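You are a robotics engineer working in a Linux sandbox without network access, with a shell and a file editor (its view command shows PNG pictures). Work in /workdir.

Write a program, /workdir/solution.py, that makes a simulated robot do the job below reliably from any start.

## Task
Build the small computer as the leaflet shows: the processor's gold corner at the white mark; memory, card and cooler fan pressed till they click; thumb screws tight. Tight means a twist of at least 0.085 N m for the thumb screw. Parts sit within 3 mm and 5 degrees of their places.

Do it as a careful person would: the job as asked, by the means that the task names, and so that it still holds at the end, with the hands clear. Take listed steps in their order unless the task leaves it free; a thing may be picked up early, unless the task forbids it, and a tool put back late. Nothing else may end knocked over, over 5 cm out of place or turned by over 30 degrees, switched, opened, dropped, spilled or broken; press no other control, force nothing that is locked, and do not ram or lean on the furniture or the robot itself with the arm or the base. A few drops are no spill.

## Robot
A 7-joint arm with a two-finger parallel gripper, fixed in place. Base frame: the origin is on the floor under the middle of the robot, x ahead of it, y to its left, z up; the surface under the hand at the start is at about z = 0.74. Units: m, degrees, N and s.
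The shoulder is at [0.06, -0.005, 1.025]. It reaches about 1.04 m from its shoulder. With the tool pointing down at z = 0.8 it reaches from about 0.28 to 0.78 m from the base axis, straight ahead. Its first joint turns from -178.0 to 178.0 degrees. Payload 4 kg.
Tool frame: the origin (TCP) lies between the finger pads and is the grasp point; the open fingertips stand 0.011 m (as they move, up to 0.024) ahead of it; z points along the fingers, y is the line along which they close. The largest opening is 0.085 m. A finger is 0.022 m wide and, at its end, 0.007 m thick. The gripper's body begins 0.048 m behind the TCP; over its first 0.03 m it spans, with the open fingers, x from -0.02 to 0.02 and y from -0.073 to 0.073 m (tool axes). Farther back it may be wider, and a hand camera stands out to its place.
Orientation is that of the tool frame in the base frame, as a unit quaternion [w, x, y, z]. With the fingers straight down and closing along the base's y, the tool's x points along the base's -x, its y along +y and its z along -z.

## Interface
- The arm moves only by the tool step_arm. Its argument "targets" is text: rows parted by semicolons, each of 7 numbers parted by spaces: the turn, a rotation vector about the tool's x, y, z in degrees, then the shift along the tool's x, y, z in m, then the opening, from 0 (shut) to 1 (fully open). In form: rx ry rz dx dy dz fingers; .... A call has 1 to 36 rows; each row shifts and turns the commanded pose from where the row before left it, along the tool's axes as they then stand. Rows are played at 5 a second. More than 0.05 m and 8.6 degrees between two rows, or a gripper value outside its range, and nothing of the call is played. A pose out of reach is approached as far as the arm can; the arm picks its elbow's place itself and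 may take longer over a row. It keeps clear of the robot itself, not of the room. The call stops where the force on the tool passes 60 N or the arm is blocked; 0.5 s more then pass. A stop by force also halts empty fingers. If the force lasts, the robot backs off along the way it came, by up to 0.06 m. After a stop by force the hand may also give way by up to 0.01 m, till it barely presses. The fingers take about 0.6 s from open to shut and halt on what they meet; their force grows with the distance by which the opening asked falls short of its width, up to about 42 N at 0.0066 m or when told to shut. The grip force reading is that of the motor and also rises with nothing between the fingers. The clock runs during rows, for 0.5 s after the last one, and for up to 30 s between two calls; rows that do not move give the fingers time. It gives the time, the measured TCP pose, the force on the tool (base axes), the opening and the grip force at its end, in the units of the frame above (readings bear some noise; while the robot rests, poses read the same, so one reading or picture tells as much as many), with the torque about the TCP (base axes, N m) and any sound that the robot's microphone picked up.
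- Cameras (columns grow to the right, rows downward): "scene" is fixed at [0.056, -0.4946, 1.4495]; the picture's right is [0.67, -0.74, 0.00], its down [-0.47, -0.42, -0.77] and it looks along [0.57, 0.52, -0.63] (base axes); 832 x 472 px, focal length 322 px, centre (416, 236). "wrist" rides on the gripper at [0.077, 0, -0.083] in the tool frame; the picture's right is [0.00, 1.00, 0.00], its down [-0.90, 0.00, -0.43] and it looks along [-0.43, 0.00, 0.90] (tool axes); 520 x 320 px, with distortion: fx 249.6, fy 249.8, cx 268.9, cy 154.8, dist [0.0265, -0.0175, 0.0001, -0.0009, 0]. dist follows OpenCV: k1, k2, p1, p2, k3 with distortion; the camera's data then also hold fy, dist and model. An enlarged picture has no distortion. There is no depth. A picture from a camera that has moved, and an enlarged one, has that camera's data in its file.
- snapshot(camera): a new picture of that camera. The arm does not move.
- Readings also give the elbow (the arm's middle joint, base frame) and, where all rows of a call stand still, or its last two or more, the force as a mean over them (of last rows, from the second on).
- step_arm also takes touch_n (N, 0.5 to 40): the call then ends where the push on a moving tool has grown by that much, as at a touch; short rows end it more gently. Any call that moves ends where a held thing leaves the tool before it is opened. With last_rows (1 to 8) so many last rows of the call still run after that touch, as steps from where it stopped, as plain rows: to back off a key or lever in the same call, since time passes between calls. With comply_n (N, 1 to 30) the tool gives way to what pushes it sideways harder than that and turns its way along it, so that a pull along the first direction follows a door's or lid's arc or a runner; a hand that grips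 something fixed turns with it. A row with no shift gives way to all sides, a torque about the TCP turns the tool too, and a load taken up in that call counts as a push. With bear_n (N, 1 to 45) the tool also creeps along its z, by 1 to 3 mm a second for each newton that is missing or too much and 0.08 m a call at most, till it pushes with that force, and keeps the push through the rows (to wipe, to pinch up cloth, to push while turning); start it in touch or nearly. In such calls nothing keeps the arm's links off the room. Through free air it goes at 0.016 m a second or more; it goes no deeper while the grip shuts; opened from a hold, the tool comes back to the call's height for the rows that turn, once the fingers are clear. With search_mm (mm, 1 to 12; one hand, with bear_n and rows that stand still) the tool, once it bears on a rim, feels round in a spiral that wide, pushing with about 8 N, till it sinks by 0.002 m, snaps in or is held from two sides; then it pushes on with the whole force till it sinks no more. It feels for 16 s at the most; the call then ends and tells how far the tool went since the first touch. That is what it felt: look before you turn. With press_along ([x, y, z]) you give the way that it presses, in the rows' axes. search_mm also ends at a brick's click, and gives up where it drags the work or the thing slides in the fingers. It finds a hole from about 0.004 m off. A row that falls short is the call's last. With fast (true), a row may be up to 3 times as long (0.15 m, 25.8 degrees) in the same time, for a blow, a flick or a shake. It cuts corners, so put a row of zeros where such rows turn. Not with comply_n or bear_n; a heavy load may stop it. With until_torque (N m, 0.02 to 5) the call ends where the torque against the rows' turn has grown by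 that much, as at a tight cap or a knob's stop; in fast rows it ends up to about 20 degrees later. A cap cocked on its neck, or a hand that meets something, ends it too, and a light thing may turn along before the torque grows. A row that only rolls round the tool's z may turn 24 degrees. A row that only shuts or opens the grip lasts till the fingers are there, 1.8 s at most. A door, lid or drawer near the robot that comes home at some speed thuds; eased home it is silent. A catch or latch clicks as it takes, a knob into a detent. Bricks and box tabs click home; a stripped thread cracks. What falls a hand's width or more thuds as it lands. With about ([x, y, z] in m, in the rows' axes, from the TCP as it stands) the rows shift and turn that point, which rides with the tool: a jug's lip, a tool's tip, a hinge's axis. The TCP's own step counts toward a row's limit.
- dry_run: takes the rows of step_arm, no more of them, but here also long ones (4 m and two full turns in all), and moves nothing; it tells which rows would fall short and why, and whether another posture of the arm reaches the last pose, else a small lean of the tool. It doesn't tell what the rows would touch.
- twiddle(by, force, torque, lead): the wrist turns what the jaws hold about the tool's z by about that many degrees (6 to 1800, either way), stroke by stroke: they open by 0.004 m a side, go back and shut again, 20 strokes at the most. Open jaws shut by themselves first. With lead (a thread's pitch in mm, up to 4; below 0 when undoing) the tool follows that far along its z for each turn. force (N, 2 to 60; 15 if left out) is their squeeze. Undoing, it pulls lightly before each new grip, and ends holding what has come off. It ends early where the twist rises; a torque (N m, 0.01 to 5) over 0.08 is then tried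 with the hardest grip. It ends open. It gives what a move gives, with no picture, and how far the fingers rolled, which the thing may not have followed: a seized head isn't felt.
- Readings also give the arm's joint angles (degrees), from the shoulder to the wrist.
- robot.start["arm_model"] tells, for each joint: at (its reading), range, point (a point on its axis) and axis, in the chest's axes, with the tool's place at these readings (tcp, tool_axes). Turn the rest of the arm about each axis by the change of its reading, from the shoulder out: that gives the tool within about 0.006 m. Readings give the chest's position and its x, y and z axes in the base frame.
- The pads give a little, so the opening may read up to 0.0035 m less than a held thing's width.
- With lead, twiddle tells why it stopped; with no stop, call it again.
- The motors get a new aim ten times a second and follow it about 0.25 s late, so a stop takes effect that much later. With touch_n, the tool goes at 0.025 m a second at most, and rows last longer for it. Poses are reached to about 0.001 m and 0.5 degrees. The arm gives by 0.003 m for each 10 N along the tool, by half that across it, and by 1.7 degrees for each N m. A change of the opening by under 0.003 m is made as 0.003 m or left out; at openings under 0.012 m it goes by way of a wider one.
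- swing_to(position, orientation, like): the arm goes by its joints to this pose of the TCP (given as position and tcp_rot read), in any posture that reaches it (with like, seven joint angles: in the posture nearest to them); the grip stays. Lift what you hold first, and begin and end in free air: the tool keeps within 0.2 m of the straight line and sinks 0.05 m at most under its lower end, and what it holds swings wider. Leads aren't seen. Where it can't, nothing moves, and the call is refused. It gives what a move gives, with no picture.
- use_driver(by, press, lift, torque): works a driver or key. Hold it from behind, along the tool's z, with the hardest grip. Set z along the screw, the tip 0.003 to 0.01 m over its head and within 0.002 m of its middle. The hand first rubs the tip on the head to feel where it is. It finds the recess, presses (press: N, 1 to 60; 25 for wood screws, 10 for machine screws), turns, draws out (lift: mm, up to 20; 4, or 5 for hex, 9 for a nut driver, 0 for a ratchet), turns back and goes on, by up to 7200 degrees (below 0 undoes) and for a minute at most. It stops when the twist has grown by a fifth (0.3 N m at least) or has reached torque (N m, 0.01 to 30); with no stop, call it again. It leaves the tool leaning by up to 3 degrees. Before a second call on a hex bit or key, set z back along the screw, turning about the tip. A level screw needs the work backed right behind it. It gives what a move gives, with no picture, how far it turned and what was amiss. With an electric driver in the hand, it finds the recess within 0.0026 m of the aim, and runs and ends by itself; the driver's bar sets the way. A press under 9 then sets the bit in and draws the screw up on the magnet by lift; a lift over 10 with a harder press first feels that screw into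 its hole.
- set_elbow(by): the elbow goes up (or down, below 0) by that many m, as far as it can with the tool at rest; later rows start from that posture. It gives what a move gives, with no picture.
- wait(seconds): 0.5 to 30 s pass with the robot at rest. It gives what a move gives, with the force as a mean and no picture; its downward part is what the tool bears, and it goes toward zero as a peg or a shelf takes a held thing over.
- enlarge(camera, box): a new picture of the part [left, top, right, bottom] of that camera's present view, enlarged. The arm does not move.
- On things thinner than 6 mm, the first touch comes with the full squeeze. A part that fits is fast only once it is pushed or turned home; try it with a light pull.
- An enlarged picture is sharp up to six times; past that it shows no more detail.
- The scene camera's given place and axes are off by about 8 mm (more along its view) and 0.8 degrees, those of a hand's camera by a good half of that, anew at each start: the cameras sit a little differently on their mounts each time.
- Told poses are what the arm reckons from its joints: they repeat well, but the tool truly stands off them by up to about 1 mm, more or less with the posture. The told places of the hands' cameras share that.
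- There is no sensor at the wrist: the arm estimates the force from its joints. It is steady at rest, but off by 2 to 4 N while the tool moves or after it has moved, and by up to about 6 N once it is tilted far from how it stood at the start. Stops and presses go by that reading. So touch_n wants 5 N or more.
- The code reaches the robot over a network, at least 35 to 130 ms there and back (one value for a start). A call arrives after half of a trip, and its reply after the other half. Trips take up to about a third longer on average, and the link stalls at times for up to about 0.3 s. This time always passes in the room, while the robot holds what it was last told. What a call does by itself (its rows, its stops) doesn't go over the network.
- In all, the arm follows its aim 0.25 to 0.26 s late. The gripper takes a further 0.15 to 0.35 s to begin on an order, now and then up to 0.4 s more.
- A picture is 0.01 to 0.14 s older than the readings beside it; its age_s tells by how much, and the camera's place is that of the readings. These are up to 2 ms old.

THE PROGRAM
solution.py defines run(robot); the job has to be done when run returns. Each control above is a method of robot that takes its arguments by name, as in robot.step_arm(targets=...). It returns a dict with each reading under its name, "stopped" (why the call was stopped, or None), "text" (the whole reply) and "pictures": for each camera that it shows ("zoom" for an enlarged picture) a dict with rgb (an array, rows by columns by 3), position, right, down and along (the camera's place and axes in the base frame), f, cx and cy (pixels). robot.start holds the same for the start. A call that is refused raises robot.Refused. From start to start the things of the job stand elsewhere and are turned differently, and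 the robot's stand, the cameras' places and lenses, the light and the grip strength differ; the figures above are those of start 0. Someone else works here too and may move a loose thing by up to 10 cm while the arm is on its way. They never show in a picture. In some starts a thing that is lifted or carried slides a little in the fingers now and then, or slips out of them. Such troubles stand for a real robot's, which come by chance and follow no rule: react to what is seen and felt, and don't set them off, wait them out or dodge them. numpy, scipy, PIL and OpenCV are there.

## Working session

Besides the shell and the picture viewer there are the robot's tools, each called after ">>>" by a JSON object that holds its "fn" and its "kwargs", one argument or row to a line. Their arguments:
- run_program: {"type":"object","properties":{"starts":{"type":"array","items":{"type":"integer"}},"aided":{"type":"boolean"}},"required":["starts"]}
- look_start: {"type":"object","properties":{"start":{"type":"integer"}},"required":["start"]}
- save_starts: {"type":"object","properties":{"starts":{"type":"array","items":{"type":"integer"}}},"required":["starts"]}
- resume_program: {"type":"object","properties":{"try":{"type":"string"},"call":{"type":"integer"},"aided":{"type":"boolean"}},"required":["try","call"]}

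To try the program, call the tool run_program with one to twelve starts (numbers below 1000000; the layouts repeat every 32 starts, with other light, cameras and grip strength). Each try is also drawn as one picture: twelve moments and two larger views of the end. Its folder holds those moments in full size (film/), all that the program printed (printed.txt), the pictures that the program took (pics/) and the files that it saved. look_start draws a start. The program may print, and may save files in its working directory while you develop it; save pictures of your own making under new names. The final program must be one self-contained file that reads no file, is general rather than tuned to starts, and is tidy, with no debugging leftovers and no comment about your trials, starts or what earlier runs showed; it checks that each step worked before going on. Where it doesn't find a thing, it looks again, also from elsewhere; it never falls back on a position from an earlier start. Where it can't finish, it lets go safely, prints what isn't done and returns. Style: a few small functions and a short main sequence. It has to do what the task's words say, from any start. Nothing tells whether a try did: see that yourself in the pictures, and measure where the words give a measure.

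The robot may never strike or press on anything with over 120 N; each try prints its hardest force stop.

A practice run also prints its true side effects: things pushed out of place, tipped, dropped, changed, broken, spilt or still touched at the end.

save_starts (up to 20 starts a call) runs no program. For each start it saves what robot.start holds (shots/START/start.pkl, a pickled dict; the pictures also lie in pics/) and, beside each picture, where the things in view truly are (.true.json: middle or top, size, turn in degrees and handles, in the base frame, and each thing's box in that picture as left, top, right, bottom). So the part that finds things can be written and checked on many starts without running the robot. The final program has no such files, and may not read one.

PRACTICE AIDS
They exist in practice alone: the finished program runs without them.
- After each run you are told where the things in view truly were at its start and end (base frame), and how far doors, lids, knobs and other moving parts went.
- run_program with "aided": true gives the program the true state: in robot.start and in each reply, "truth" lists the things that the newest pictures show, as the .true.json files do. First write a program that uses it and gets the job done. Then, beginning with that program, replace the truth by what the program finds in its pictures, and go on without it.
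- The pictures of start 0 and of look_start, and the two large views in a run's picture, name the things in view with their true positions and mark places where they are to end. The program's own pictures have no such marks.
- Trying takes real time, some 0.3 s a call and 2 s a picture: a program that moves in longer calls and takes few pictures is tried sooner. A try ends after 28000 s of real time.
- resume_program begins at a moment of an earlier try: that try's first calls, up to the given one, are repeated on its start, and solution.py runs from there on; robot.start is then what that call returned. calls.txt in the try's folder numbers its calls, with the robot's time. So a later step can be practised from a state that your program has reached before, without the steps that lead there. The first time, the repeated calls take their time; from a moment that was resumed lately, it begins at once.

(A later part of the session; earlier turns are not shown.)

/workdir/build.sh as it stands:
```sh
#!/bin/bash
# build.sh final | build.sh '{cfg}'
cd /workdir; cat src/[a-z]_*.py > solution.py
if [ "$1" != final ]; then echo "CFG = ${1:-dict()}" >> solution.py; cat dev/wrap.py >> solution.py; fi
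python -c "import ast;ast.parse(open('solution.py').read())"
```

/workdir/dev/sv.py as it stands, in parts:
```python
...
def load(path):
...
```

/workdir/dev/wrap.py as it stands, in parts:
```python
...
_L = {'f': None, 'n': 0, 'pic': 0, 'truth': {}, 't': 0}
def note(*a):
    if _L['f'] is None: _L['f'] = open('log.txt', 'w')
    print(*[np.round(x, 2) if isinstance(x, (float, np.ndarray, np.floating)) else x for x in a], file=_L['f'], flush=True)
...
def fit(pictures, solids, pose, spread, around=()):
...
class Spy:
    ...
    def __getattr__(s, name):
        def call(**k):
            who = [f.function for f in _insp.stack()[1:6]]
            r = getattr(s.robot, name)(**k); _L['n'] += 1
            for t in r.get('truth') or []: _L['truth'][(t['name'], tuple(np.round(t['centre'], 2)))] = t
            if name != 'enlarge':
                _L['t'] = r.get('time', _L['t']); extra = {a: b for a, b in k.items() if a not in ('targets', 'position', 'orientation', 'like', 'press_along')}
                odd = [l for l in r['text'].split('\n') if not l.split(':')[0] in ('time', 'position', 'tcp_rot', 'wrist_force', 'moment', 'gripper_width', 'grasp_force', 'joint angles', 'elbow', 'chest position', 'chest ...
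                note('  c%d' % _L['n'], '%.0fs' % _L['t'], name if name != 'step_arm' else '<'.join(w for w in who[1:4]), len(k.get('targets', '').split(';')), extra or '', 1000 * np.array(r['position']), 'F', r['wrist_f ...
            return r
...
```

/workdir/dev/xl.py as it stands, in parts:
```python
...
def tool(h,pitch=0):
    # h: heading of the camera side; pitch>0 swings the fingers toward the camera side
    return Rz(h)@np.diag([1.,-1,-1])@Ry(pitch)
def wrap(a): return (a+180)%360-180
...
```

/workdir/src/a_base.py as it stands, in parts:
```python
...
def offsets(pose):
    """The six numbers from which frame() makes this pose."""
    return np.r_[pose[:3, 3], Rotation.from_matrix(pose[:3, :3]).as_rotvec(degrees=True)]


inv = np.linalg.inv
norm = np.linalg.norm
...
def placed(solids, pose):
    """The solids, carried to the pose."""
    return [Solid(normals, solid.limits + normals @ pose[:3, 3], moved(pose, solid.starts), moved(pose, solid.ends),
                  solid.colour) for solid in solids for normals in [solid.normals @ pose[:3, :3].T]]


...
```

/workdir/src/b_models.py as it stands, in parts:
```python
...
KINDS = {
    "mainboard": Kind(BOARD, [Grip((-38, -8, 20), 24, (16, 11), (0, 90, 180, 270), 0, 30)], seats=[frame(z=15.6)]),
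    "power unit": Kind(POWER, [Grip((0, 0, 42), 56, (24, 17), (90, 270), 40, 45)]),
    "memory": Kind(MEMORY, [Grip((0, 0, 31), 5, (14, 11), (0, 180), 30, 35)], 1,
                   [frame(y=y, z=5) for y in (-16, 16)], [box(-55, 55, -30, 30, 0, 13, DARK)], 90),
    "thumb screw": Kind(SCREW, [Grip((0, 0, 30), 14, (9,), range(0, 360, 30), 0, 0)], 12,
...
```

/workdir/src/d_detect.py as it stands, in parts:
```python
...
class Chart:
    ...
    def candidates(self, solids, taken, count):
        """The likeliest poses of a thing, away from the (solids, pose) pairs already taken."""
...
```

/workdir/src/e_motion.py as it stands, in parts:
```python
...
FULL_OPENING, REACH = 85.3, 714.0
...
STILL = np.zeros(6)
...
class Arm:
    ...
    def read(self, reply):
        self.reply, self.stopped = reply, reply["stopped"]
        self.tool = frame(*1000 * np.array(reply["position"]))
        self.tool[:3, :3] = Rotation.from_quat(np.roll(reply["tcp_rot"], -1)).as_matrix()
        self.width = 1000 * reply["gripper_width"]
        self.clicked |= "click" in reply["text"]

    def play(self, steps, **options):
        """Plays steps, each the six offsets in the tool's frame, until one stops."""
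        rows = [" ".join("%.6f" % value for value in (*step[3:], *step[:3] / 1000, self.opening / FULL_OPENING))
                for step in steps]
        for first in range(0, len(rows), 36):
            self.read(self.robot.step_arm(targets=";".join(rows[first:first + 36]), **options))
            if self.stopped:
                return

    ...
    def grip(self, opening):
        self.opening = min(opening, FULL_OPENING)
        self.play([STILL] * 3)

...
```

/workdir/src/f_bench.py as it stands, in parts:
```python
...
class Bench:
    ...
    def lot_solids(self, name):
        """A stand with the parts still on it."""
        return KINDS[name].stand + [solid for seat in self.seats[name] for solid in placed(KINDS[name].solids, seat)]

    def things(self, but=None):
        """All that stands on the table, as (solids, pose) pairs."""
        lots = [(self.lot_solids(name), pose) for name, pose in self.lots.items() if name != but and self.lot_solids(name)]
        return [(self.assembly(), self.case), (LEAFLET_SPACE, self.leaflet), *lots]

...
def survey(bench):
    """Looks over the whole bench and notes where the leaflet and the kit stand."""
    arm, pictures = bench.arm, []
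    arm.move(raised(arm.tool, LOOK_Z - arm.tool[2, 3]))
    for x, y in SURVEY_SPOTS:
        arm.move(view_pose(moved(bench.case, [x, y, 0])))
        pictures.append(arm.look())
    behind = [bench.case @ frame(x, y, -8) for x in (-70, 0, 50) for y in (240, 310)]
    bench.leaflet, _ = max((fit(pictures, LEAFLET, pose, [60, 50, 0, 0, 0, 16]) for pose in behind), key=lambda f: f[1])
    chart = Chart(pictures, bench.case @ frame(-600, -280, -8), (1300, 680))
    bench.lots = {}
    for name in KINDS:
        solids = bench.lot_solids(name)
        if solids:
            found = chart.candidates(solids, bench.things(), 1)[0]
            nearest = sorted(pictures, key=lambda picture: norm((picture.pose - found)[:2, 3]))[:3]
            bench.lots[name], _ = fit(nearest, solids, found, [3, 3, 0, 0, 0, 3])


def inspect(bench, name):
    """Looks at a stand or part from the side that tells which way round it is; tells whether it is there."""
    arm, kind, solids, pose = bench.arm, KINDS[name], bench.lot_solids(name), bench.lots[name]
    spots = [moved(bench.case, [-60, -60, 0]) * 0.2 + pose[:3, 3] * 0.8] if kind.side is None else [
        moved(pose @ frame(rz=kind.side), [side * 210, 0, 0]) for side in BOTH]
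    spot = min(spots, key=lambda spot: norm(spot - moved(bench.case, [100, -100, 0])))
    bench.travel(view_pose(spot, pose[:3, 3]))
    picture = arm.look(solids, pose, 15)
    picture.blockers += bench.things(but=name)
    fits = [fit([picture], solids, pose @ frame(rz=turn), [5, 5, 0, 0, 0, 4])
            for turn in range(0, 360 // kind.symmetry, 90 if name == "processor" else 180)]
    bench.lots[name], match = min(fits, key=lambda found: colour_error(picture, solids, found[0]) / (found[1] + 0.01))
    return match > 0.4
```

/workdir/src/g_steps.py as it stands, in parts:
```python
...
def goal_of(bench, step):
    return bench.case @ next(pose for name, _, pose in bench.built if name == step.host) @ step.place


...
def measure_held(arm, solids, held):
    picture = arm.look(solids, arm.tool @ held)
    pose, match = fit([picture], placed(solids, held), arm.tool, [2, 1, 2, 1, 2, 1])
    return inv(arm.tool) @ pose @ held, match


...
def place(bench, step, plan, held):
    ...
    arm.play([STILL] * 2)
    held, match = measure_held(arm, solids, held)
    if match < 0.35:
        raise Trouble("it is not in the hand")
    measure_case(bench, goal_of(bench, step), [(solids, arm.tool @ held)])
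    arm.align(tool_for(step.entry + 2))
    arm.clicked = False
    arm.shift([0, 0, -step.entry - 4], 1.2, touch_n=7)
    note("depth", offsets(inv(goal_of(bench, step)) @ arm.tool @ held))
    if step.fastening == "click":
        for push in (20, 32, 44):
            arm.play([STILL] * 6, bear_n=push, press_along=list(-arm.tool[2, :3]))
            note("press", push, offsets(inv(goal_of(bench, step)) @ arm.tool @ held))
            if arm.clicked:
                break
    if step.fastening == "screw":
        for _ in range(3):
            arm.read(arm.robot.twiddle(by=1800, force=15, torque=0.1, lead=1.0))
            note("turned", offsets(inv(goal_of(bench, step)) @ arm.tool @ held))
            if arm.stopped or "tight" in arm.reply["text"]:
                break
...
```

View /workdir/tmp/m.png

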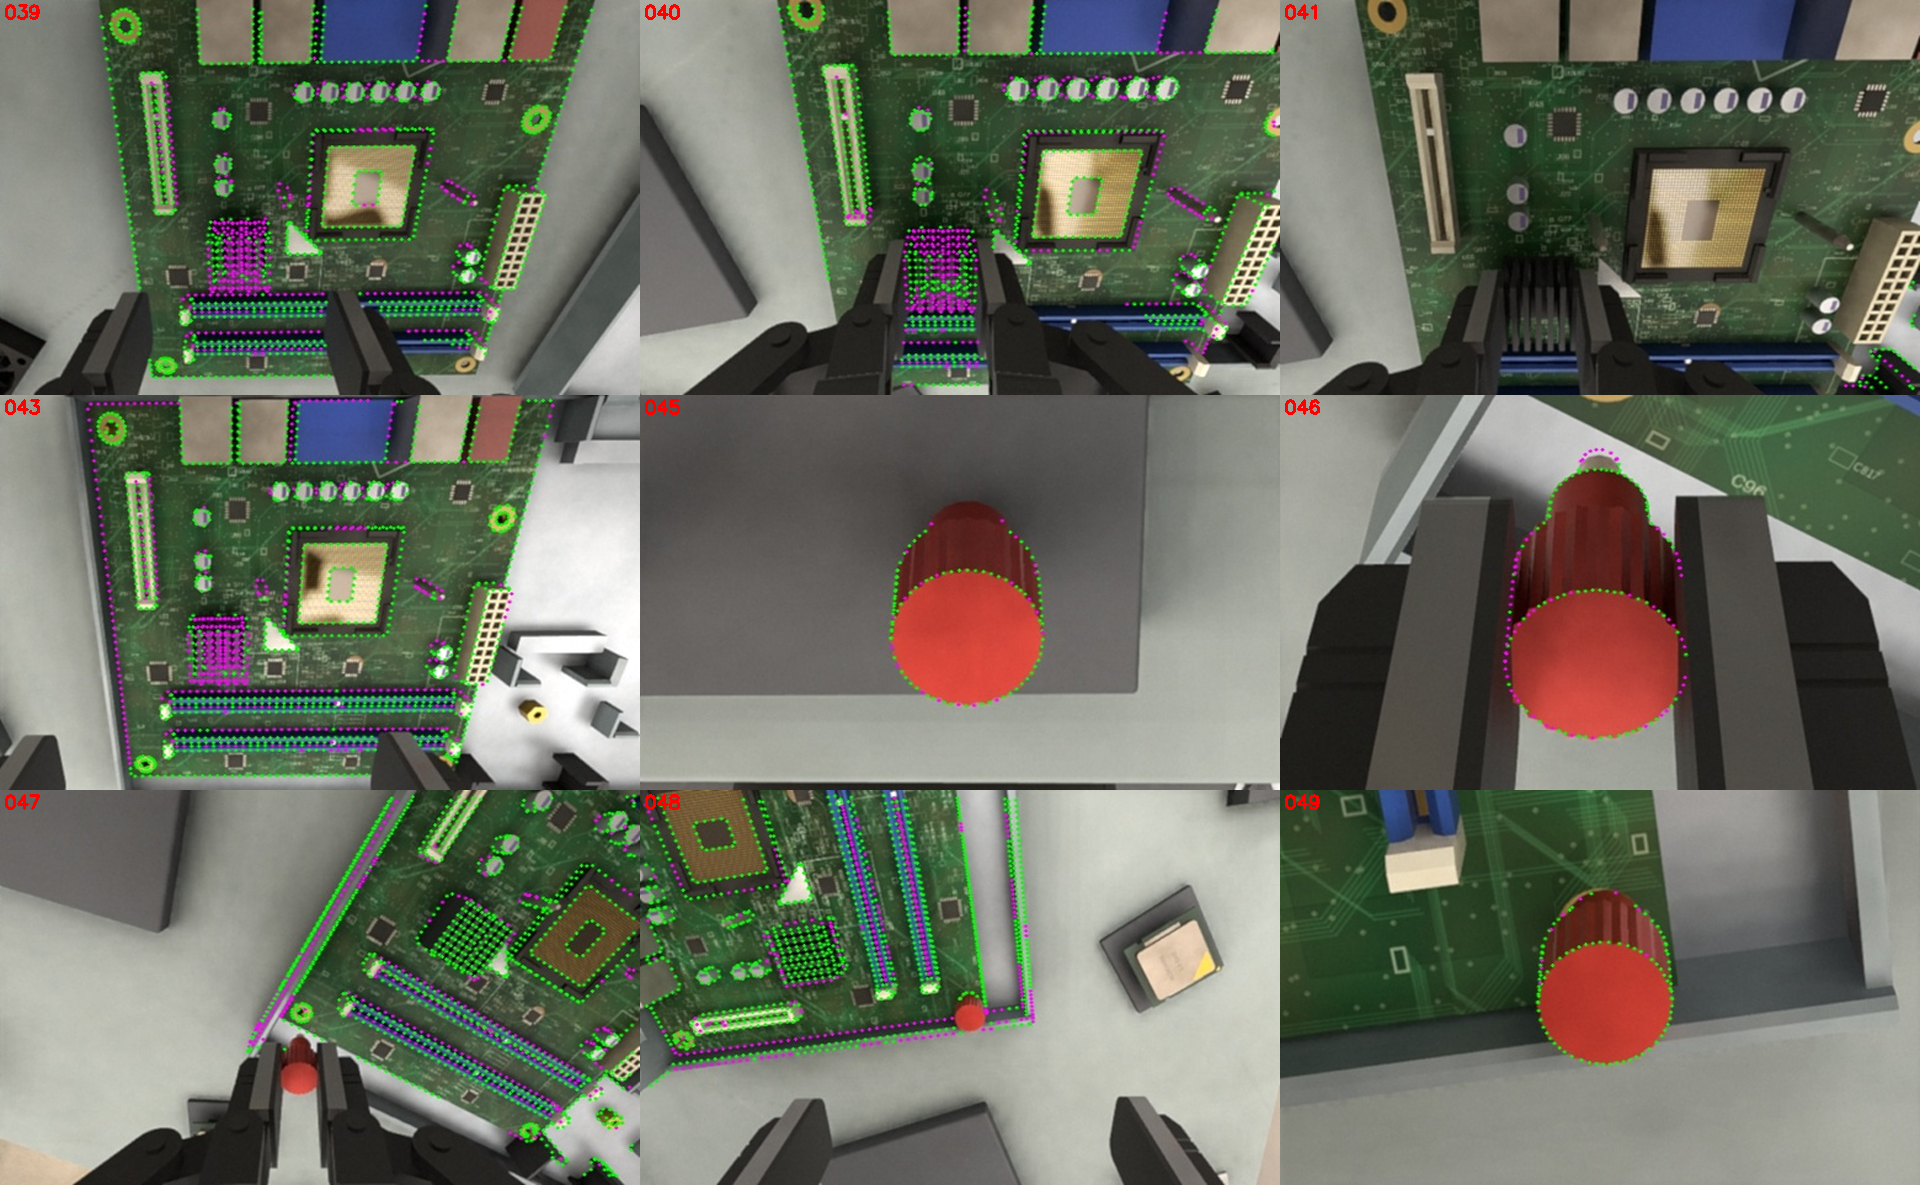

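```bash
cd /workdir
./build.sh 'dict(resume="/workdir/runs/011_start15/state02.pkl")'; python -c "
import pickle; print(pickle.load(open('runs/011_start15/state02.pkl','rb'))['n'])"
```

```text
109
```

>>> {"fn": "resume_program", "kwargs": {
  "try": "011_start15",
  "call": 109,
  "aided": true
}}

```text
start 15: the program ran to its end; ended at 444 s after 69 calls; force stops 0; side effects: none; picture: runs/012_start15/film.png
truly, at the start (base frame, m): small mainboard middle [0.177, 0.602, 0.768], turned -33.0 degrees; new processor middle [0.177, 0.384, 0.756], turned -19.0 degrees; small heatsink middle [0.033, 0.502, 0.757], turned 60.0 degrees; slim power unit middle [0.549, 0.271, 0.761], turned 132.0 degrees; twin drive cage middle [0.61, 0.207, 0.763], turned 150.0 degrees; small hard drive middle [0.685, 0.156, 0.78], turned -25.0 degrees; small hard drive middle [0.715, 0.142, 0.78], turned -25.0 degrees; white case fan middle [0.618, 0.066, 0.77], turned -108.0 degrees; thumb screw middle [0.205, 0.294, 0.763], turned -44.0 degrees; thumb screw middle [0.235, 0.265, 0.763], turned -44.0 degrees; thumb screw middle [0.265, 0.236, 0.763], turned -44.0 degrees; cooler fan middle [-0.016, 0.635, 0.747], turned -70.0 degrees; blue memory module middle [0.498, 0.104, 0.76], turned -52.0 degrees; blue memory module middle [0.523, 0.123, 0.76], turned -52.0 degrees; network card middle [0.344, 0.197, 0.769], turned -14.0 degrees; memory stand middle [0.511, 0.114, 0.746], turned -52.0 degrees
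truly, at the end (base frame, m): small mainboard middle [0.356, 0.462, 0.77], turned -45.0 degrees; new processor middle [0.379, 0.465, 0.763], turned -46.0 degrees; small heatsink middle [0.033, 0.502, 0.757], turned 60.0 degrees; slim power unit middle [0.549, 0.271, 0.761], turned 132.0 degrees; twin drive cage middle [0.61, 0.207, 0.763], turned 150.0 degrees; small hard drive middle [0.685, 0.156, 0.78], turned -25.0 degrees; small hard drive middle [0.715, 0.142, 0.78], turned -25.0 degrees; white case fan middle [0.618, 0.066, 0.77], turned -108.0 degrees; thumb screw middle [0.205, 0.294, 0.763], turned -44.0 degrees; thumb screw middle [0.446, 0.434, 0.765], turned 31.0 degrees; thumb screw middle [0.247, 0.462, 0.765], turned -37.0 degrees; cooler fan middle [-0.016, 0.635, 0.747], turned -70.0 degrees; blue memory module middle [0.498, 0.104, 0.76], turned -52.0 degrees; blue memory module middle [0.523, 0.123, 0.76], turned -52.0 degrees; network card middle [0.344, 0.197, 0.769], turned -14.0 degrees; processor rest middle [0.177, 0.384, 0.747], turned -19.0 degrees
EXC Refused('1.008206 is not a number from 0 to 1') step 5
```

```bash
cd /workdir && cat > dev/lg.sh <<'E'
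#!/bin/bash
# short view of a log
sed -e 's/mean force: \[[^]]*\] *|* *//' -e 's/joints allow a turn about the tool.s z of: \[[^]]*\]//g' -e 's/j3,7 \[[^]]*\]//' -e 's/the force on the tool changed by as much as was asked; the commanded pose now lies on the row.s line, as far along as the tool got/TOUCH/g' -e 's/  */ /g' runs/$1*/log.txt | grep -v -e 'go<move<' -e 'sight_pads' | cut -c1-${2:-230}
E
chmod +x dev/lg.sh; dev/lg.sh 012
```

```text
 c1 322s wait 1 {'seconds': 0.5} [247. 463.4 866. ] F [0.0, -0.8, 0.7] M [-0.03, -0.13, 0.29] w 85.3 g 0.1 
== step 2 thumb screw after call 110 cpu 1
 fit#1 inspect d [-0.3 -0.07 -0. 0. -0. 0.02] m 0.84 cpu 0.2
 colour_error 0.0100
 plan [-0. 0. 45.96 -0. -0. -0. 90. ] (14, 26, 0) cpu 0.1
 c114 333s pick<install<install 2 [235.1 265.2 839.8] F [1.4, -0.9, 0.5] M [-0.11, -0.08, 0.26] w 45.9 g 0.1 
 fit#2 pick d [ 0.09 -0.49 -0.42 0.14 0.05 2.26] m 0.72 cpu 0.1
 c121 341s go<pick<install 7 {'touch_n': 8} [235.1 265.7 795.5] F [0.1, 0.1, 0.3] M [-0.22, -0.09, 0.2] w 25.8 g 0.1 
 c127 349s grip<pick<install 3 [235.4 266.1 793.4] F [-0.2, 0.0, 1.5] M [0.02, -0.08, 0.24] w 13.9 g 41.9 
 c128 351s shift<pick<install 8 [235.8 265.7 818.7] F [-0.6, 0.0, -0.6] M [-0.06, -0.19, 0.07] w 13.9 g 41.8 
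 c130 355s place<install<install 2 [442.2 438.9 831.1] F [-0.1, 0.5, -0.3] M [-0.15, -0.16, 0.07] w 13.9 g 42.0 
 fit#3 measure_held d [-1.86 -0.09 1.94 -0.68 -0.87 -0.2 ] m 0.39 cpu 0.1
 fit#4 measure_case d [ 0.08 0.45 -0.28 0. 0. 0.29] m 0.63 cpu 0.4
 c138 365s shift<place<install 12 {'touch_n': 7} [443.9 441.2 803.2] F [0.8, -0.3, -0.5] M [-0.03, -0.1, 0.28] w 13.9 g 41.7 STOP stopped in row 10: TOUCH | stopped in row 10: TOUCH
depth [ 0.26 -0.36 5.25 -0.37 -0.04 0.19]
 c139 386s twiddle 1 {'by': 1800, 'force': 15, 'torque': 0.1, 'lead': 1.0} [444.1 440.4 799.9] F [0.4, 0.4, 0.7] M [-0.19, -0.04, 0.16] w 0.0 g 33.9 STOP the grip shut on nothing fingers rolled: 190.0 | strokes: 2 | stopped: the g
turned [ 0.07 -0.59 1.96 -0.37 0.51 -10.18]
 c140 388s grip<place<install 3 [444.1 440.4 799.9] F [0.3, 0.4, 0.5] M [-0.19, -0.05, 0.16] w 22.1 g 0.2 
 c141 390s shift<place<install 7 [444.2 440.5 825.5] F [0.3, 0.3, -2.6] M [-0.25, -0.19, 0.05] w 22.1 g 0.0 
 fit#5 measure_case d [ 0.31 -0.13 0.05 0. 0. 0.08] m 0.65 cpu 0.3
 fit#6 place d [-1.61 1.75 -1.45 0.64 1.22 -0.05] m 0.24 cpu 0.1
result [-1.61 1.75 -1.45 0.64 1.22 -0.05] 0.24
== step 3 processor after call 144 cpu 3
 fit#7 inspect d [-0.42 0.42 0. 0. -0. -0.06] m 0.64 cpu 0.1
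 fit#8 inspect d [ 0.45 0.4 0. -0. -0. -0.06] m 0.45 cpu 0.2
 fit#9 inspect d [ 0.42 -0.42 0. -0. 0. -0.07] m 0.6 cpu 0.1
 fit#10 inspect d [-0.45 -0.41 0. 0. 0. -0.07] m 0.45 cpu 0.1
 colour_error 0.0739
 colour_error 0.0937
 colour_error 0.0831
 colour_error 0.0937
 plan [ -0. -0. 25.72 0. -0. 0. 180. ] (30.8, 42.8, 0) cpu 0.1
 c148 404s pick<install<install 2 [177. 384. 825.3] F [0.8, -0.4, 0.9] M [-0.06, 0.03, 0.26] w 62.6 g 0.1 
 fit#11 pick d [ 0.81 -0.87 -0. -0.03 0.1 -0.04] m 0.67 cpu 0.2
 c155 413s go<pick<install 7 {'touch_n': 8} [177.6 384.4 782.1] F [1.1, -0.1, 0.9] M [-0.11, 0.1, 0.26] w 42.5 g 0.0 
 c159 418s grip<pick<install 3 [177.8 384.7 779.2] F [0.1, 0.6, 1.1] M [-0.22, -0.12, 0.25] w 30.3 g 41.8 
 c160 420s shift<pick<install 8 [178.1 384.8 804.9] F [0.5, 0.8, -1.3] M [-0.29, 0.01, 0.13] w 30.3 g 42.0 
 c162 424s place<install<install 2 [379. 465.1 816.6] F [1.2, -0.6, -0.2] M [-0.08, 0.03, 0.22] w 30.3 g 42.3 
 fit#12 measure_held d [ 0.16 -0.14 -1.29 -0.39 0.08 -0.23] m 0.48 cpu 0.1
 fit#13 measure_case d [-0.3 -1.18 -0.43 0. 0. -0.51] m 0.72 cpu 0.4
 c170 433s shift<place<install 8 {'touch_n': 7} [379.4 465.3 787. ] F [-0.3, -0.5, 3.5] M [-0.3, -0.08, 0.17] w 30.3 g 41.4 
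depth [-0.08 0.55 0.96 0.1 0.25 -0.16]
 c171 435s grip<place<install 3 [379.7 465.8 786.7] F [-1.0, 1.3, 2.4] M [-0.44, -0.3, 0.11] w 35.4 g 0.1 
 c172 437s shift<place<install 7 [378.9 465.1 810.2] F [0.3, 0.7, 0.2] M [-0.31, -0.1, 0.05] w 35.4 g 0.1 
 fit#14 measure_case d [ 0.15 0.31 -0.06 0. -0. 0.05] m 0.69 cpu 0.4
 fit#15 place d [-0.09 0.21 -0.03 -0.24 0.29 -0.44] m 0.77 cpu 0.2
result [-0.09 0.21 -0.03 -0.24 0.29 -0.44] 0.77
== step 4 heatsink after call 175 cpu 6
 fit#16 inspect d [ 0.58 -0.31 0. -0. 0. 0. ] m 0.93 cpu 0.2
 colour_error 0.0263
 plan [ -0. -0. 32.6 0. -0. 0. 180. ] (54, 66, 0) cpu 0.1
Traceback (most recent call last):
 File "solution.py", line 1008, in run
 try: _run(Spy(robot))
 ~~~~^^^^^^^^^^^^
 File "solution.py", line 937, in run
 install(bench, step)
 ~~~~~~~^^^^^^^^^^^^^
 File "solution.py", line 1004, in install
 r = _install(bench, step); _save(bench, _L['k']); return r
 File "solution.py", line 931, in install
 place(bench, step, *pick(bench, step))
 ~~~~^^^^^^^^^^^^^
 File "solution.py", line 841, in pick
 bench.travel(raised(pose @ plan.hold, 45))
 ~~~~~~~~~~~~^^^^^^^^^^^^^^^^^^^^^^^^^^^^^^
 File "solution.py", line 688, in travel
 self.arm.move(ends[0], *(lane if height < LOOK_Z - 10 else []), ends[1], goal)
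 ~~~~~~~~~~~~~^^^^^^^^^^^^^^^^^^^^^^^^^^^^^^^^^^^^^^^^^^^^^^^^^^^^^^^^^^^^^^^^^
 File "solution.py", line 605, in move
 self.go(*goals, **options)
 ~~~~~~~^^^^^^^^^^^^^^^^^^^
 File "solution.py", line 601, in go
 self.play([offsets(inv(a) @ b) for a, b in zip(poses, poses[1:])] + [STILL] * rest, **options)
 ~~~~~~~~~^^^^^^^^^^^^^^^^^^^^^^^^^^^^^^^^^^^^^^^^^^^^^^^^^^^^^^^^^^^^^^^^^^^^^^^^^^^^^^^^^^^^^
 File "solution.py", line 583, in play
 self.read(self.robot.step_arm(targets=";".join(rows[first:first + 36]), **options))
 ~~~~~~~~~~~~~~~~~~~^^^^^^^^^^^^^^^^^^^^^^^^^^^^^^^^^^^^^^^^^^^^^^^^^^^^^
 File "solution.py", line 977, in call
 r = getattr(s.robot, name)(**k); _L['n'] += 1
Refused: 1.008206 is not a number from 0 to 1

END real 99 cpu 6
```

```bash
cd /workdir && python -c "
import pickle
T=pickle.load(open('runs/012_start15/truth.pkl','rb'))
for k,t in T.items():
    if 'screw' in k[0] or 'proc' in k[0]: print({a:b for a,b in t.items() if a not in('box','boxes')})
"; ls runs/012_start15/pics | head -5; cat dev/mt.py | head -120
```

```text
{'name': 'new processor', 'centre': [0.177, 0.385, 0.756], 'size': [0.038, 0.038, 0.004], 'yaw': -19.0, 'tilt': 0, 'foot_top_z': [0.754, 0.759]}
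{'name': 'thumb screw', 'centre': [0.205, 0.295, 0.763], 'size': [0.014, 0.014, 0.03], 'yaw': -44.0, 'tilt': 0, 'foot_top_z': [0.748, 0.778]}
{'name': 'thumb screw', 'centre': [0.235, 0.265, 0.763], 'size': [0.014, 0.014, 0.03], 'yaw': -45.0, 'tilt': 2, 'foot_top_z': [0.748, 0.778]}
{'name': 'thumb screw', 'centre': [0.247, 0.462, 0.765], 'size': [0.014, 0.014, 0.03], 'yaw': -37.0, 'tilt': 0, 'foot_top_z': [0.75, 0.78]}
{'name': 'processor rest', 'centre': [0.177, 0.384, 0.747], 'size': [0.05, 0.05, 0.014], 'yaw': -19.0, 'tilt': 0, 'foot_top_z': [0.74, 0.754]}
{'name': 'screw stand', 'centre': [0.235, 0.265, 0.748], 'size': [0.12, 0.036, 0.016], 'yaw': -44.0, 'tilt': 0, 'foot_top_z': [0.74, 0.756]}
{'name': 'thumb screw', 'centre': [0.205, 0.294, 0.763], 'size': [0.014, 0.014, 0.03], 'yaw': -44.0, 'tilt': 0, 'foot_top_z': [0.748, 0.778]}
{'name': 'thumb screw', 'centre': [0.235, 0.265, 0.788], 'size': [0.014, 0.014, 0.03], 'yaw': -45.0, 'tilt': 2, 'foot_top_z': [0.773, 0.804]}
{'name': 'thumb screw', 'centre': [0.442, 0.438, 0.801], 'size': [0.014, 0.014, 0.03], 'yaw': -48.0, 'tilt': 2, 'foot_top_z': [0.785, 0.816]}
{'name': 'thumb screw', 'centre': [0.444, 0.44, 0.779], 'size': [0.014, 0.014, 0.03], 'yaw': -48.0, 'tilt': 1, 'foot_top_z': [0.764, 0.794]}
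{'name': 'thumb screw', 'centre': [0.443, 0.441, 0.773], 'size': [0.014, 0.014, 0.03], 'yaw': -48.0, 'tilt': 1, 'foot_top_z': [0.758, 0.788]}
{'name': 'thumb screw', 'centre': [0.446, 0.434, 0.765], 'size': [0.014, 0.014, 0.03], 'yaw': 31.0, 'tilt': 90, 'foot_top_z': [0.756, 0.773]}
{'name': 'new processor', 'centre': [0.177, 0.385, 0.782], 'size': [0.038, 0.038, 0.004], 'yaw': -19.0, 'tilt': 0, 'foot_top_z': [0.78, 0.784]}
{'name': 'new processor', 'centre': [0.379, 0.465, 0.794], 'size': [0.038, 0.038, 0.004], 'yaw': -45.0, 'tilt': 0, 'foot_top_z': [0.791, 0.796]}
{'name': 'new processor', 'centre': [0.379, 0.464, 0.769], 'size': [0.038, 0.038, 0.004], 'yaw': -46.0, 'tilt': 0, 'foot_top_z': [0.766, 0.771]}
{'name': 'new processor', 'centre': [0.379, 0.466, 0.769], 'size': [0.038, 0.038, 0.004], 'yaw': -46.0, 'tilt': 0, 'foot_top_z': [0.767, 0.772]}
{'name': 'new processor', 'centre': [0.379, 0.465, 0.763], 'size': [0.038, 0.038, 0.004], 'yaw': -46.0, 'tilt': 0, 'foot_top_z': [0.761, 0.765]}
134_zoom.json
134_zoom.png
137_zoom.json
137_zoom.png
141_zoom.json
# measuring tools
import pickle,sys
for f in ('a_base','c_vision'): exec(open(f'/workdir/src/{f}.py').read())
TABLE=np.array([160.,165,155])
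sys.path.insert(0,'/workdir/tmp'); from mm import M
V=pickle.load(open('/workdir/runs/006_start15/views.pkl','rb'))+pickle.load(open('/workdir/runs/007_start15/views.pkl','rb'))
def truth_pose(t,z=None): return frame(t['centre'][0]*1000,t['centre'][1]*1000,t['foot_top_z'][0]*1000 if z is None else z,0,0,t['yaw'])
def ortho(pic,pose,z,x0,x1,y0,y1,s=8,grid=5):
    X,Y=np.meshgrid(np.arange(x0,x1,1/s)+.5/s,np.arange(y1,y0,-1/s)-.5/s)
    P=np.stack([X,Y,np.full_like(X,z)],-1); uv=pic.pixels(moved(inv(pic.pose)@pose,P))
    im=sampled(pic.rgb,uv)[...,::-1].clip(0,255).astype(np.uint8).copy()
    if grid:
        for x in range(int(np.ceil(x0/grid))*grid,int(x1)+1,grid):
            u=int((x-x0)*s); cv2.line(im,(u,0),(u,8),(0,0,255),1)
            if x%(2*grid)==0: cv2.putText(im,str(x),(u-8,20),0,.4,(0,0,255),1)
            for y in range(int(np.ceil(y0/grid))*grid,int(y1)+1,grid): im[max(0,int((y1-y)*s)-1):int((y1-y)*s)+1,max(0,u-1):u+1]=(255,0,255)
        for y in range(int(np.ceil(y0/grid))*grid,int(y1)+1,grid):
            v=int((y1-y)*s); cv2.line(im,(0,v),(8,v),(0,0,255),1)
            if y%(2*grid)==0: cv2.putText(im,str(y),(10,v+4),0,.4,(0,0,255),1)
    return im
def overlay(pic,solids,pose,around=(),scale=1,crop=True,spacing=5):
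    L=outline(pic,solids,pose,around,spacing); uv=pic.pixels(moved(inv(pic.pose)@pose,L.points))
    im=cv2.resize(pic.rgb[...,::-1].clip(0,255).astype(np.uint8),None,fx=scale,fy=scale,interpolation=cv2.INTER_CUBIC)
    if len(uv)==0: return im
    g,w=edge_gaps(L,uv,1.2)
    for p,k in zip((uv+.5)*scale-.5,w): cv2.circle(im,(int(p[0]*16),int(p[1]*16)),18,(0,255,0) if k>.4 else (255,0,255),-1,cv2.LINE_AA,4)
    if crop:
        a=np.maximum(uv.min(0)-20,0)*scale; b=(uv.max(0)+20)*scale; im=im[int(a[1]):int(b[1]),int(a[0]):int(b[0])]
    return im.copy()
def tri(obs,pose):
    A=np.zeros((3,3)); b=np.zeros(3)
    for pic,uv in obs:
        e=inv(pose)@pic.pose; d=e[:3,:3]@pic.rays(np.array([uv],float))[0]; d/=norm(d); Q=np.eye(3)-np.outer(d,d); A+=Q; b+=Q@e[:3,3]
    return np.round(np.linalg.solve(A,b),1)
def onplane(pic,pose,uv,axis,val):
    e=inv(pose)@pic.pose; d=e[:3,:3]@pic.rays(np.array([uv],float))[0]; return np.round(e[:3,3]+d*(val-e[axis,3])/d[axis],1)
import re
_src=open('/workdir/src/c_vision.py').read()
_o=_src[_src.index('def outline('):_src.index('def edge_strength')].replace('def outline(','def outline2(').replace('return Outline(picture, points[keep][shows], across[keep][shows], contrast[shows])','return Outline(picture, points[keep][shows], across[keep][shows], contrast[shows]),edge[keep][shows],share[keep][shows]')
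exec(_o)
GREEN,GOLD,BLUE,RED,BLACK,DARK,CREAM,STEEL,WHITE,TEAL,YELLOW,MINT,PINK,BRASS=(40,95,50),(235,185,90),(50,80,180),(205,60,50),(50,45,42),(90,86,88),(235,220,195),(180,168,155),(245,238,228),(115,145,145),(255,210,50),(80,165,110),(185,90,80),(205,155,55)
GREY=(165,165,168)
def tune(text,pics,pose,vs=(.6,.6,.6,.1,.1,.1),ps=(2,2,2,.05,.05,1),rounds=(5,3,2,1.5),around=(),verbose=True,dimprior=1.5):
    """text: expression for a list of solids; {name=val} defines, {name} reuses, {val} anonymous free number"""
    names=[];vals=[]
    def sub(m):
        s=m.group(1)
        if '=' in s: n,v=s.split('=')
        elif re.match(r'^-?[\d.]+$',s): n,v='_%d'%len(names),s
        else: return 'P[%d]'%names.index(s)
        names.append(n); vals.append(float(v)); return 'P[%d]'%(len(names)-1)
    expr=re.sub(r'\{([^}]*)\}',sub,text); code=compile('('+expr+')','m','eval'); vals=np.array(vals); n=len(vals)
    build=lambda P: eval(code,dict(globals(),P=P))
    cat=lambda S:(np.concatenate([s.starts for s in S]),np.concatenate([s.ends for s in S]))
    S=build(vals); poses=[]
    for p in pics:
        q,m=fit([p],S,pose,[4,4,2,.3,.3,2],around); poses.append(q)
    rel=[offsets(inv(pose)@q) for q in poses]; mean=np.median(rel,0); mean[3:5]=0; pose=pose@frame(*mean)
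    W=np.array([offsets(inv(pose)@q) for q in poses]); v0=vals.copy(); G=np.zeros(6)
    for reach in rounds:
      S=build(vals); L=[outline2(p,S,pose@frame(*w),around,4) for p,w in zip(pics,W)]
      for it in range(4):
        a,b=cat(build(vals)); D=[]
        for k in range(n):
            u=vals.copy(); u[k]+=.01; a2,b2=cat(build(u)); D.append(((a2-a)/.01,(b2-b)/.01))
        N=n+6*len(pics)+6; H=np.zeros((N,N)); g=np.zeros(N); H[:n,:n]+=np.eye(n)/dimprior**2; g[:n]-=(vals-v0)/dimprior**2; ms=[]
        H[-6:,-6:]+=np.diag(1/np.array(ps)**2); g[-6:]-=G/np.array(ps)**2
        for i,(l,e,s) in enumerate(L):
            pts=a[e]+(b-a)[e]*s[:,None]; view=inv(l.picture.pose)@pose
            pr=lambda w,pts=pts: l.picture.pixels(moved(view@frame(*w),pts))
            uv=pr(W[i]); gap,wt=edge_gaps(l,uv,reach); J=np.zeros((len(e),N)); ms.append(wt.mean())
            J[:,n+6*i:n+6*i+6]=np.einsum('nij,ni->nj',rates(pr,W[i]),l.across)
            for k,(da,db) in enumerate(D): J[:,k]=((pr(W[i],pts+.01*(da[e]+(db-da)[e]*s[:,None]))-uv)/.01*l.across).sum(1)
            H+=J.T@(J*wt[:,None]); g+=J.T@(gap*wt)
            K=np.zeros((6,N)); K[:,n+6*i:n+6*i+6]=np.eye(6); K[:,-6:]=-np.eye(6); K/=np.array(vs)[:,None]
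            H+=K.T@K; g-=K.T@((W[i]-G)/np.array(vs))
        d=np.linalg.solve(H,g); vals=vals+d[:n]; W=W+d[n:-6].reshape(-1,6); G=G+d[-6:]
    sd=np.sqrt(np.diag(np.linalg.inv(H)))[:n]
    if verbose:
        print(re.sub(r'P\[(\d+)\]',lambda m:'%.2f%s'%(vals[int(m.group(1))],'?' if sd[int(m.group(1))]>.25 else ''),expr)); print('match',np.round(ms,2),'pose',(mean+G).round(2)); print((W-G).round(2)[:,[0,1,2,5]].tolist())
    return build(vals),[pose@frame(*w) for w in W]
def calib(groups,mount):
    """groups: list of (views, solids, pose). joint mount + poses"""
    poses=[g[2] for g in groups]
    for r in range(3):
        lines=[];pj=[]
        for k,(vs,S,_) in enumerate(groups):
            for v in vs:
                p=Picture(v,mount); q,m=fit([p],S,poses[k],[5,5,5,.5,.5,1]); l=outline(p,S,q); uv=p.pixels(moved(inv(p.pose)@q,l.points))
                lines.append((k,p,l,uv))
        from scipy.optimize import least_squares
        def res(x):
            return np.concatenate([(p.pixels(moved(inv(p.told@mount@frame(*x[:6]))@poses[k]@frame(*x[6+6*k:12+6*k]),l.points[::20]))-uv[::20]).ravel() for k,p,l,uv in lines]+[np.concatenate([x[9+6*k:11+6*k]*30 for k in range(len(groups))])])
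        s=least_squares(res,np.zeros(6+6*len(groups))); mount=mount@frame(*s.x[:6]); poses=[q@frame(*s.x[6+6*k:12+6*k]) for k,q in enumerate(poses)]
    print('mount',offsets(mount).round(2),'rms',s.fun.std().round(2),[offsets(q).round(2) for q in poses])
    return mount,poses
```

```bash
cd /workdir && python - <<'E'
import re
p='src/e_motion.py'; s=open(p).read()
s=s.replace("self.opening / FULL_OPENING))\n","min(self.opening / FULL_OPENING, 1)))\n").replace("self.opening = min(opening, FULL_OPENING)","self.opening = opening")
open(p,'w').write(s)
p='src/f_bench.py'; s=open(p).read()
a=s.index("    bench.lots = {}\n    for name in KINDS:"); b=s.index("def inspect(")
s=s[:a]+'''    bench.lots = {}
    for name in KINDS:
        solids = bench.lot_solids(name)
        if solids:
            found = []
            for pose in chart.candidates(solids, bench.things(), 6):
                nearest = sorted(pictures, key=lambda picture: norm((picture.pose - pose)[:2, 3]))[:3]
                found.append(fit(nearest, solids, pose, [3, 3, 0, 0, 0, 3]))
                if found[-1][1] > 0.7:
                    break
            bench.lots[name], _ = max(found, key=lambda f: f[1])


'''+s[b:]
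open(p,'w').write(s)
p='src/g_steps.py'; s=open(p).read()
s=s.replace('''    pose, match = fit([picture], placed(solids, held), arm.tool, [2, 1, 2, 1, 2, 1])
''','''    fit([picture], placed(solids, held), arm.tool, [2, 1, 2, 1, 2, 1])
    pose, match = fit([picture], placed(solids, held), arm.tool, [2, 1, 0, 0, 0, 0])
''')
s=s.replace('''    note("depth", offsets(inv(goal_of(bench, step)) @ arm.tool @ held))
''','''    note("depth", offsets(inv(goal_of(bench, step)) @ arm.tool @ held))
    if offsets(inv(goal_of(bench, step)) @ arm.tool @ held)[2] > {"screw": 6.5, "click": 5}.get(step.fastening, 2):
        arm.play([STILL] * 4, bear_n=9, search_mm=3, press_along=list(-arm.tool[2, :3]))
        note("searched", offsets(inv(goal_of(bench, step)) @ arm.tool @ held))
''')
open(p,'w').write(s)
p='dev/wrap.py'; s=open(p).read()
s=s.replace("_L['truth'][(t['name'], tuple(np.round(t['centre'], 2)))] = t","_L['truth'].setdefault(_L['n'], []).append({a: b for a, b in t.items() if 'box' not in a})")
open(p,'w').write(s)
E
./build.sh 'dict()'
```

```text
(no output)
```

>>> {"fn": "run_program", "kwargs": {
  "starts": [15,1,5],
  "aided": true
}}

```text
start 15: the program ran to its end; ended at 148 s after 94 calls; force stops 0; side effects: mini screw is still touched; picture: runs/013_start15/film.png
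truly, at the start (base frame, m): small mainboard middle [0.177, 0.602, 0.768], turned -33.0 degrees; new processor middle [0.177, 0.384, 0.756], turned -19.0 degrees; small heatsink middle [0.033, 0.502, 0.757], turned 60.0 degrees; slim power unit middle [0.549, 0.271, 0.761], turned 132.0 degrees; twin drive cage middle [0.61, 0.207, 0.763], turned 150.0 degrees; small hard drive middle [0.685, 0.156, 0.78], turned -25.0 degrees; small hard drive middle [0.715, 0.142, 0.78], turned -25.0 degrees; white case fan middle [0.618, 0.066, 0.77], turned -108.0 degrees; thumb screw middle [0.205, 0.294, 0.763], turned -44.0 degrees; thumb screw middle [0.235, 0.265, 0.763], turned -44.0 degrees; thumb screw middle [0.265, 0.236, 0.763], turned -44.0 degrees; cooler fan middle [-0.016, 0.635, 0.747], turned -70.0 degrees; blue memory module middle [0.498, 0.104, 0.76], turned -52.0 degrees; blue memory module middle [0.523, 0.123, 0.76], turned -52.0 degrees; network card middle [0.344, 0.197, 0.769], turned -14.0 degrees; memory stand middle [0.511, 0.114, 0.746], turned -52.0 degrees
truly, at the end (base frame, m): small mainboard middle [0.356, 0.463, 0.77], turned -45.0 degrees; new processor middle [0.177, 0.384, 0.756], turned -19.0 degrees; small heatsink middle [0.033, 0.502, 0.757], turned 60.0 degrees; slim power unit middle [0.549, 0.271, 0.761], turned 132.0 degrees; twin drive cage middle [0.61, 0.207, 0.763], turned 150.0 degrees; small hard drive middle [0.685, 0.156, 0.78], turned -25.0 degrees; small hard drive middle [0.715, 0.142, 0.78], turned -25.0 degrees; white case fan middle [0.618, 0.066, 0.77], turned -108.0 degrees; thumb screw middle [0.205, 0.294, 0.763], turned -44.0 degrees; thumb screw middle [0.235, 0.265, 0.763], turned -44.0 degrees; thumb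 screw middle [0.248, 0.463, 0.799], turned -48.0 degrees; cooler fan middle [-0.016, 0.635, 0.747], turned -70.0 degrees; blue memory module middle [0.498, 0.104, 0.76], turned -52.0 degrees; blue memory module middle [0.523, 0.123, 0.76], turned -52.0 degrees; network card middle [0.344, 0.197, 0.769], turned -14.0 degrees; processor rest middle [0.177, 0.384, 0.747], turned -19.0 degrees
EXC Trouble('it is not in the hand') step 2

start 1: the program ran to its end; ended at 574 s after 155 calls; force stops 0; side effects: mini cpu is still touched; picture: runs/013_start1/film.png
truly, at the start (base frame, m): small mainboard middle [0.169, 0.642, 0.768], turned -42.0 degrees; new processor middle [0.189, 0.369, 0.756], turned -20.0 degrees; small heatsink middle [0.118, 0.464, 0.757], turned 137.0 degrees; slim power unit middle [0.475, 0.024, 0.761], turned 41.0 degrees; twin drive cage middle [0.567, 0.265, 0.763], turned -22.0 degrees; small hard drive middle [0.693, 0.149, 0.78], turned -52.0 degrees; small hard drive middle [0.713, 0.122, 0.78], turned -52.0 degrees; white case fan middle [0.825, 0.222, 0.77], turned -140.0 degrees; thumb screw middle [0.248, 0.322, 0.763], turned -43.0 degrees; thumb screw middle [0.278, 0.294, 0.763], turned -43.0 degrees; thumb screw middle [0.309, 0.265, 0.763], turned -43.0 degrees; cooler fan middle [-0.022, 0.545, 0.747], turned -9.0 degrees; blue memory module middle [0.514, 0.108, 0.76], turned -61.0 degrees; blue memory module middle [0.542, 0.123, 0.76], turned -61.0 degrees; network card middle [0.386, 0.189, 0.769], turned -40.0 degrees; memory stand middle [0.528, 0.116, 0.746], turned -61.0 degrees
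truly, at the end (base frame, m): small mainboard middle [0.356, 0.462, 0.77], turned -45.0 degrees; new processor middle [0.187, 0.365, 0.756], turned -19.0 degrees; small heatsink middle [0.118, 0.464, 0.757], turned 137.0 degrees; slim power unit middle [0.475, 0.024, 0.761], turned 41.0 degrees; twin drive cage middle [0.567, 0.265, 0.763], turned -22.0 degrees; small hard drive middle [0.693, 0.149, 0.78], turned -52.0 degrees; small hard drive middle [0.713, 0.122, 0.78], turned -52.0 degrees; white case fan middle [0.825, 0.222, 0.77], turned -140.0 degrees; thumb screw middle [0.442, 0.439, 0.765], turned -48.0 degrees; thumb screw middle [0.247, 0.462, 0.765], turned -21.0 degrees; cooler fan middle [-0.022, 0.545, 0.747], turned -9.0 degrees; blue memory module middle [0.514, 0.108, 0.76], turned -61.0 degrees; blue memory module middle [0.542, 0.123, 0.76], turned -61.0 degrees; network card middle [0.386, 0.189, 0.769], turned -40.0 degrees; processor rest middle [0.189, 0.369, 0.747], turned -20.0 degrees; screw stand middle [0.278, 0.294, 0.748], turned -43.0 degrees
EXC Trouble('the fingers did not close on it') step 4

start 5: the program ran to its end; ended at 587 s after 161 calls; force stops 0; side effects: mini cpu is still touched; picture: runs/013_start5/film.png
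truly, at the start (base frame, m): small mainboard middle [0.293, 0.6, 0.768], turned -49.0 degrees; new processor middle [0.24, 0.268, 0.756], turned -42.0 degrees; small heatsink middle [0.222, 0.447, 0.757], turned 114.0 degrees; slim power unit middle [0.621, 0.174, 0.761], turned -45.0 degrees; twin drive cage middle [0.674, 0.114, 0.763], turned -35.0 degrees; small hard drive middle [0.749, 0.098, 0.78], turned -46.0 degrees; small hard drive middle [0.772, 0.074, 0.78], turned -46.0 degrees; white case fan middle [0.667, -0.09, 0.77], turned 133.0 degrees; thumb screw middle [0.332, 0.264, 0.763], turned -52.0 degrees; thumb screw middle [0.358, 0.231, 0.763], turned -52.0 degrees; thumb screw middle [0.384, 0.198, 0.763], turned -52.0 degrees; cooler fan middle [0.153, 0.519, 0.747], turned 158.0 degrees; blue memory module middle [0.514, 0.029, 0.76], turned -75.0 degrees; blue memory module middle [0.545, 0.037, 0.76], turned -75.0 degrees; network card middle [0.441, 0.126, 0.769], turned -47.0 degrees; processor rest middle [0.24, 0.268, 0.747], turned -42.0 degrees
truly, at the end (base frame, m): small mainboard middle [0.427, 0.391, 0.77], turned -45.0 degrees; new processor middle [0.236, 0.264, 0.756], turned -43.0 degrees; small heatsink middle [0.222, 0.447, 0.757], turned 114.0 degrees; slim power unit middle [0.621, 0.174, 0.761], turned -45.0 degrees; twin drive cage middle [0.674, 0.114, 0.763], turned -35.0 degrees; small hard drive middle [0.749, 0.098, 0.78], turned -46.0 degrees; small hard drive middle [0.772, 0.074, 0.78], turned -46.0 degrees; white case fan middle [0.667, -0.09, 0.77], turned 133.0 degrees; thumb screw middle [0.512, 0.368, 0.765], turned -48.0 degrees; thumb screw middle [0.318, 0.391, 0.765], turned -56.0 degrees; thumb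 screw middle [0.384, 0.198, 0.763], turned -52.0 degrees; cooler fan middle [0.153, 0.519, 0.747], turned 158.0 degrees; blue memory module middle [0.514, 0.029, 0.76], turned -75.0 degrees; blue memory module middle [0.545, 0.037, 0.76], turned -75.0 degrees; network card middle [0.441, 0.126, 0.769], turned -47.0 degrees; processor rest middle [0.239, 0.268, 0.747], turned -42.0 degrees
EXC Trouble('the fingers did not close on it') step 4
```

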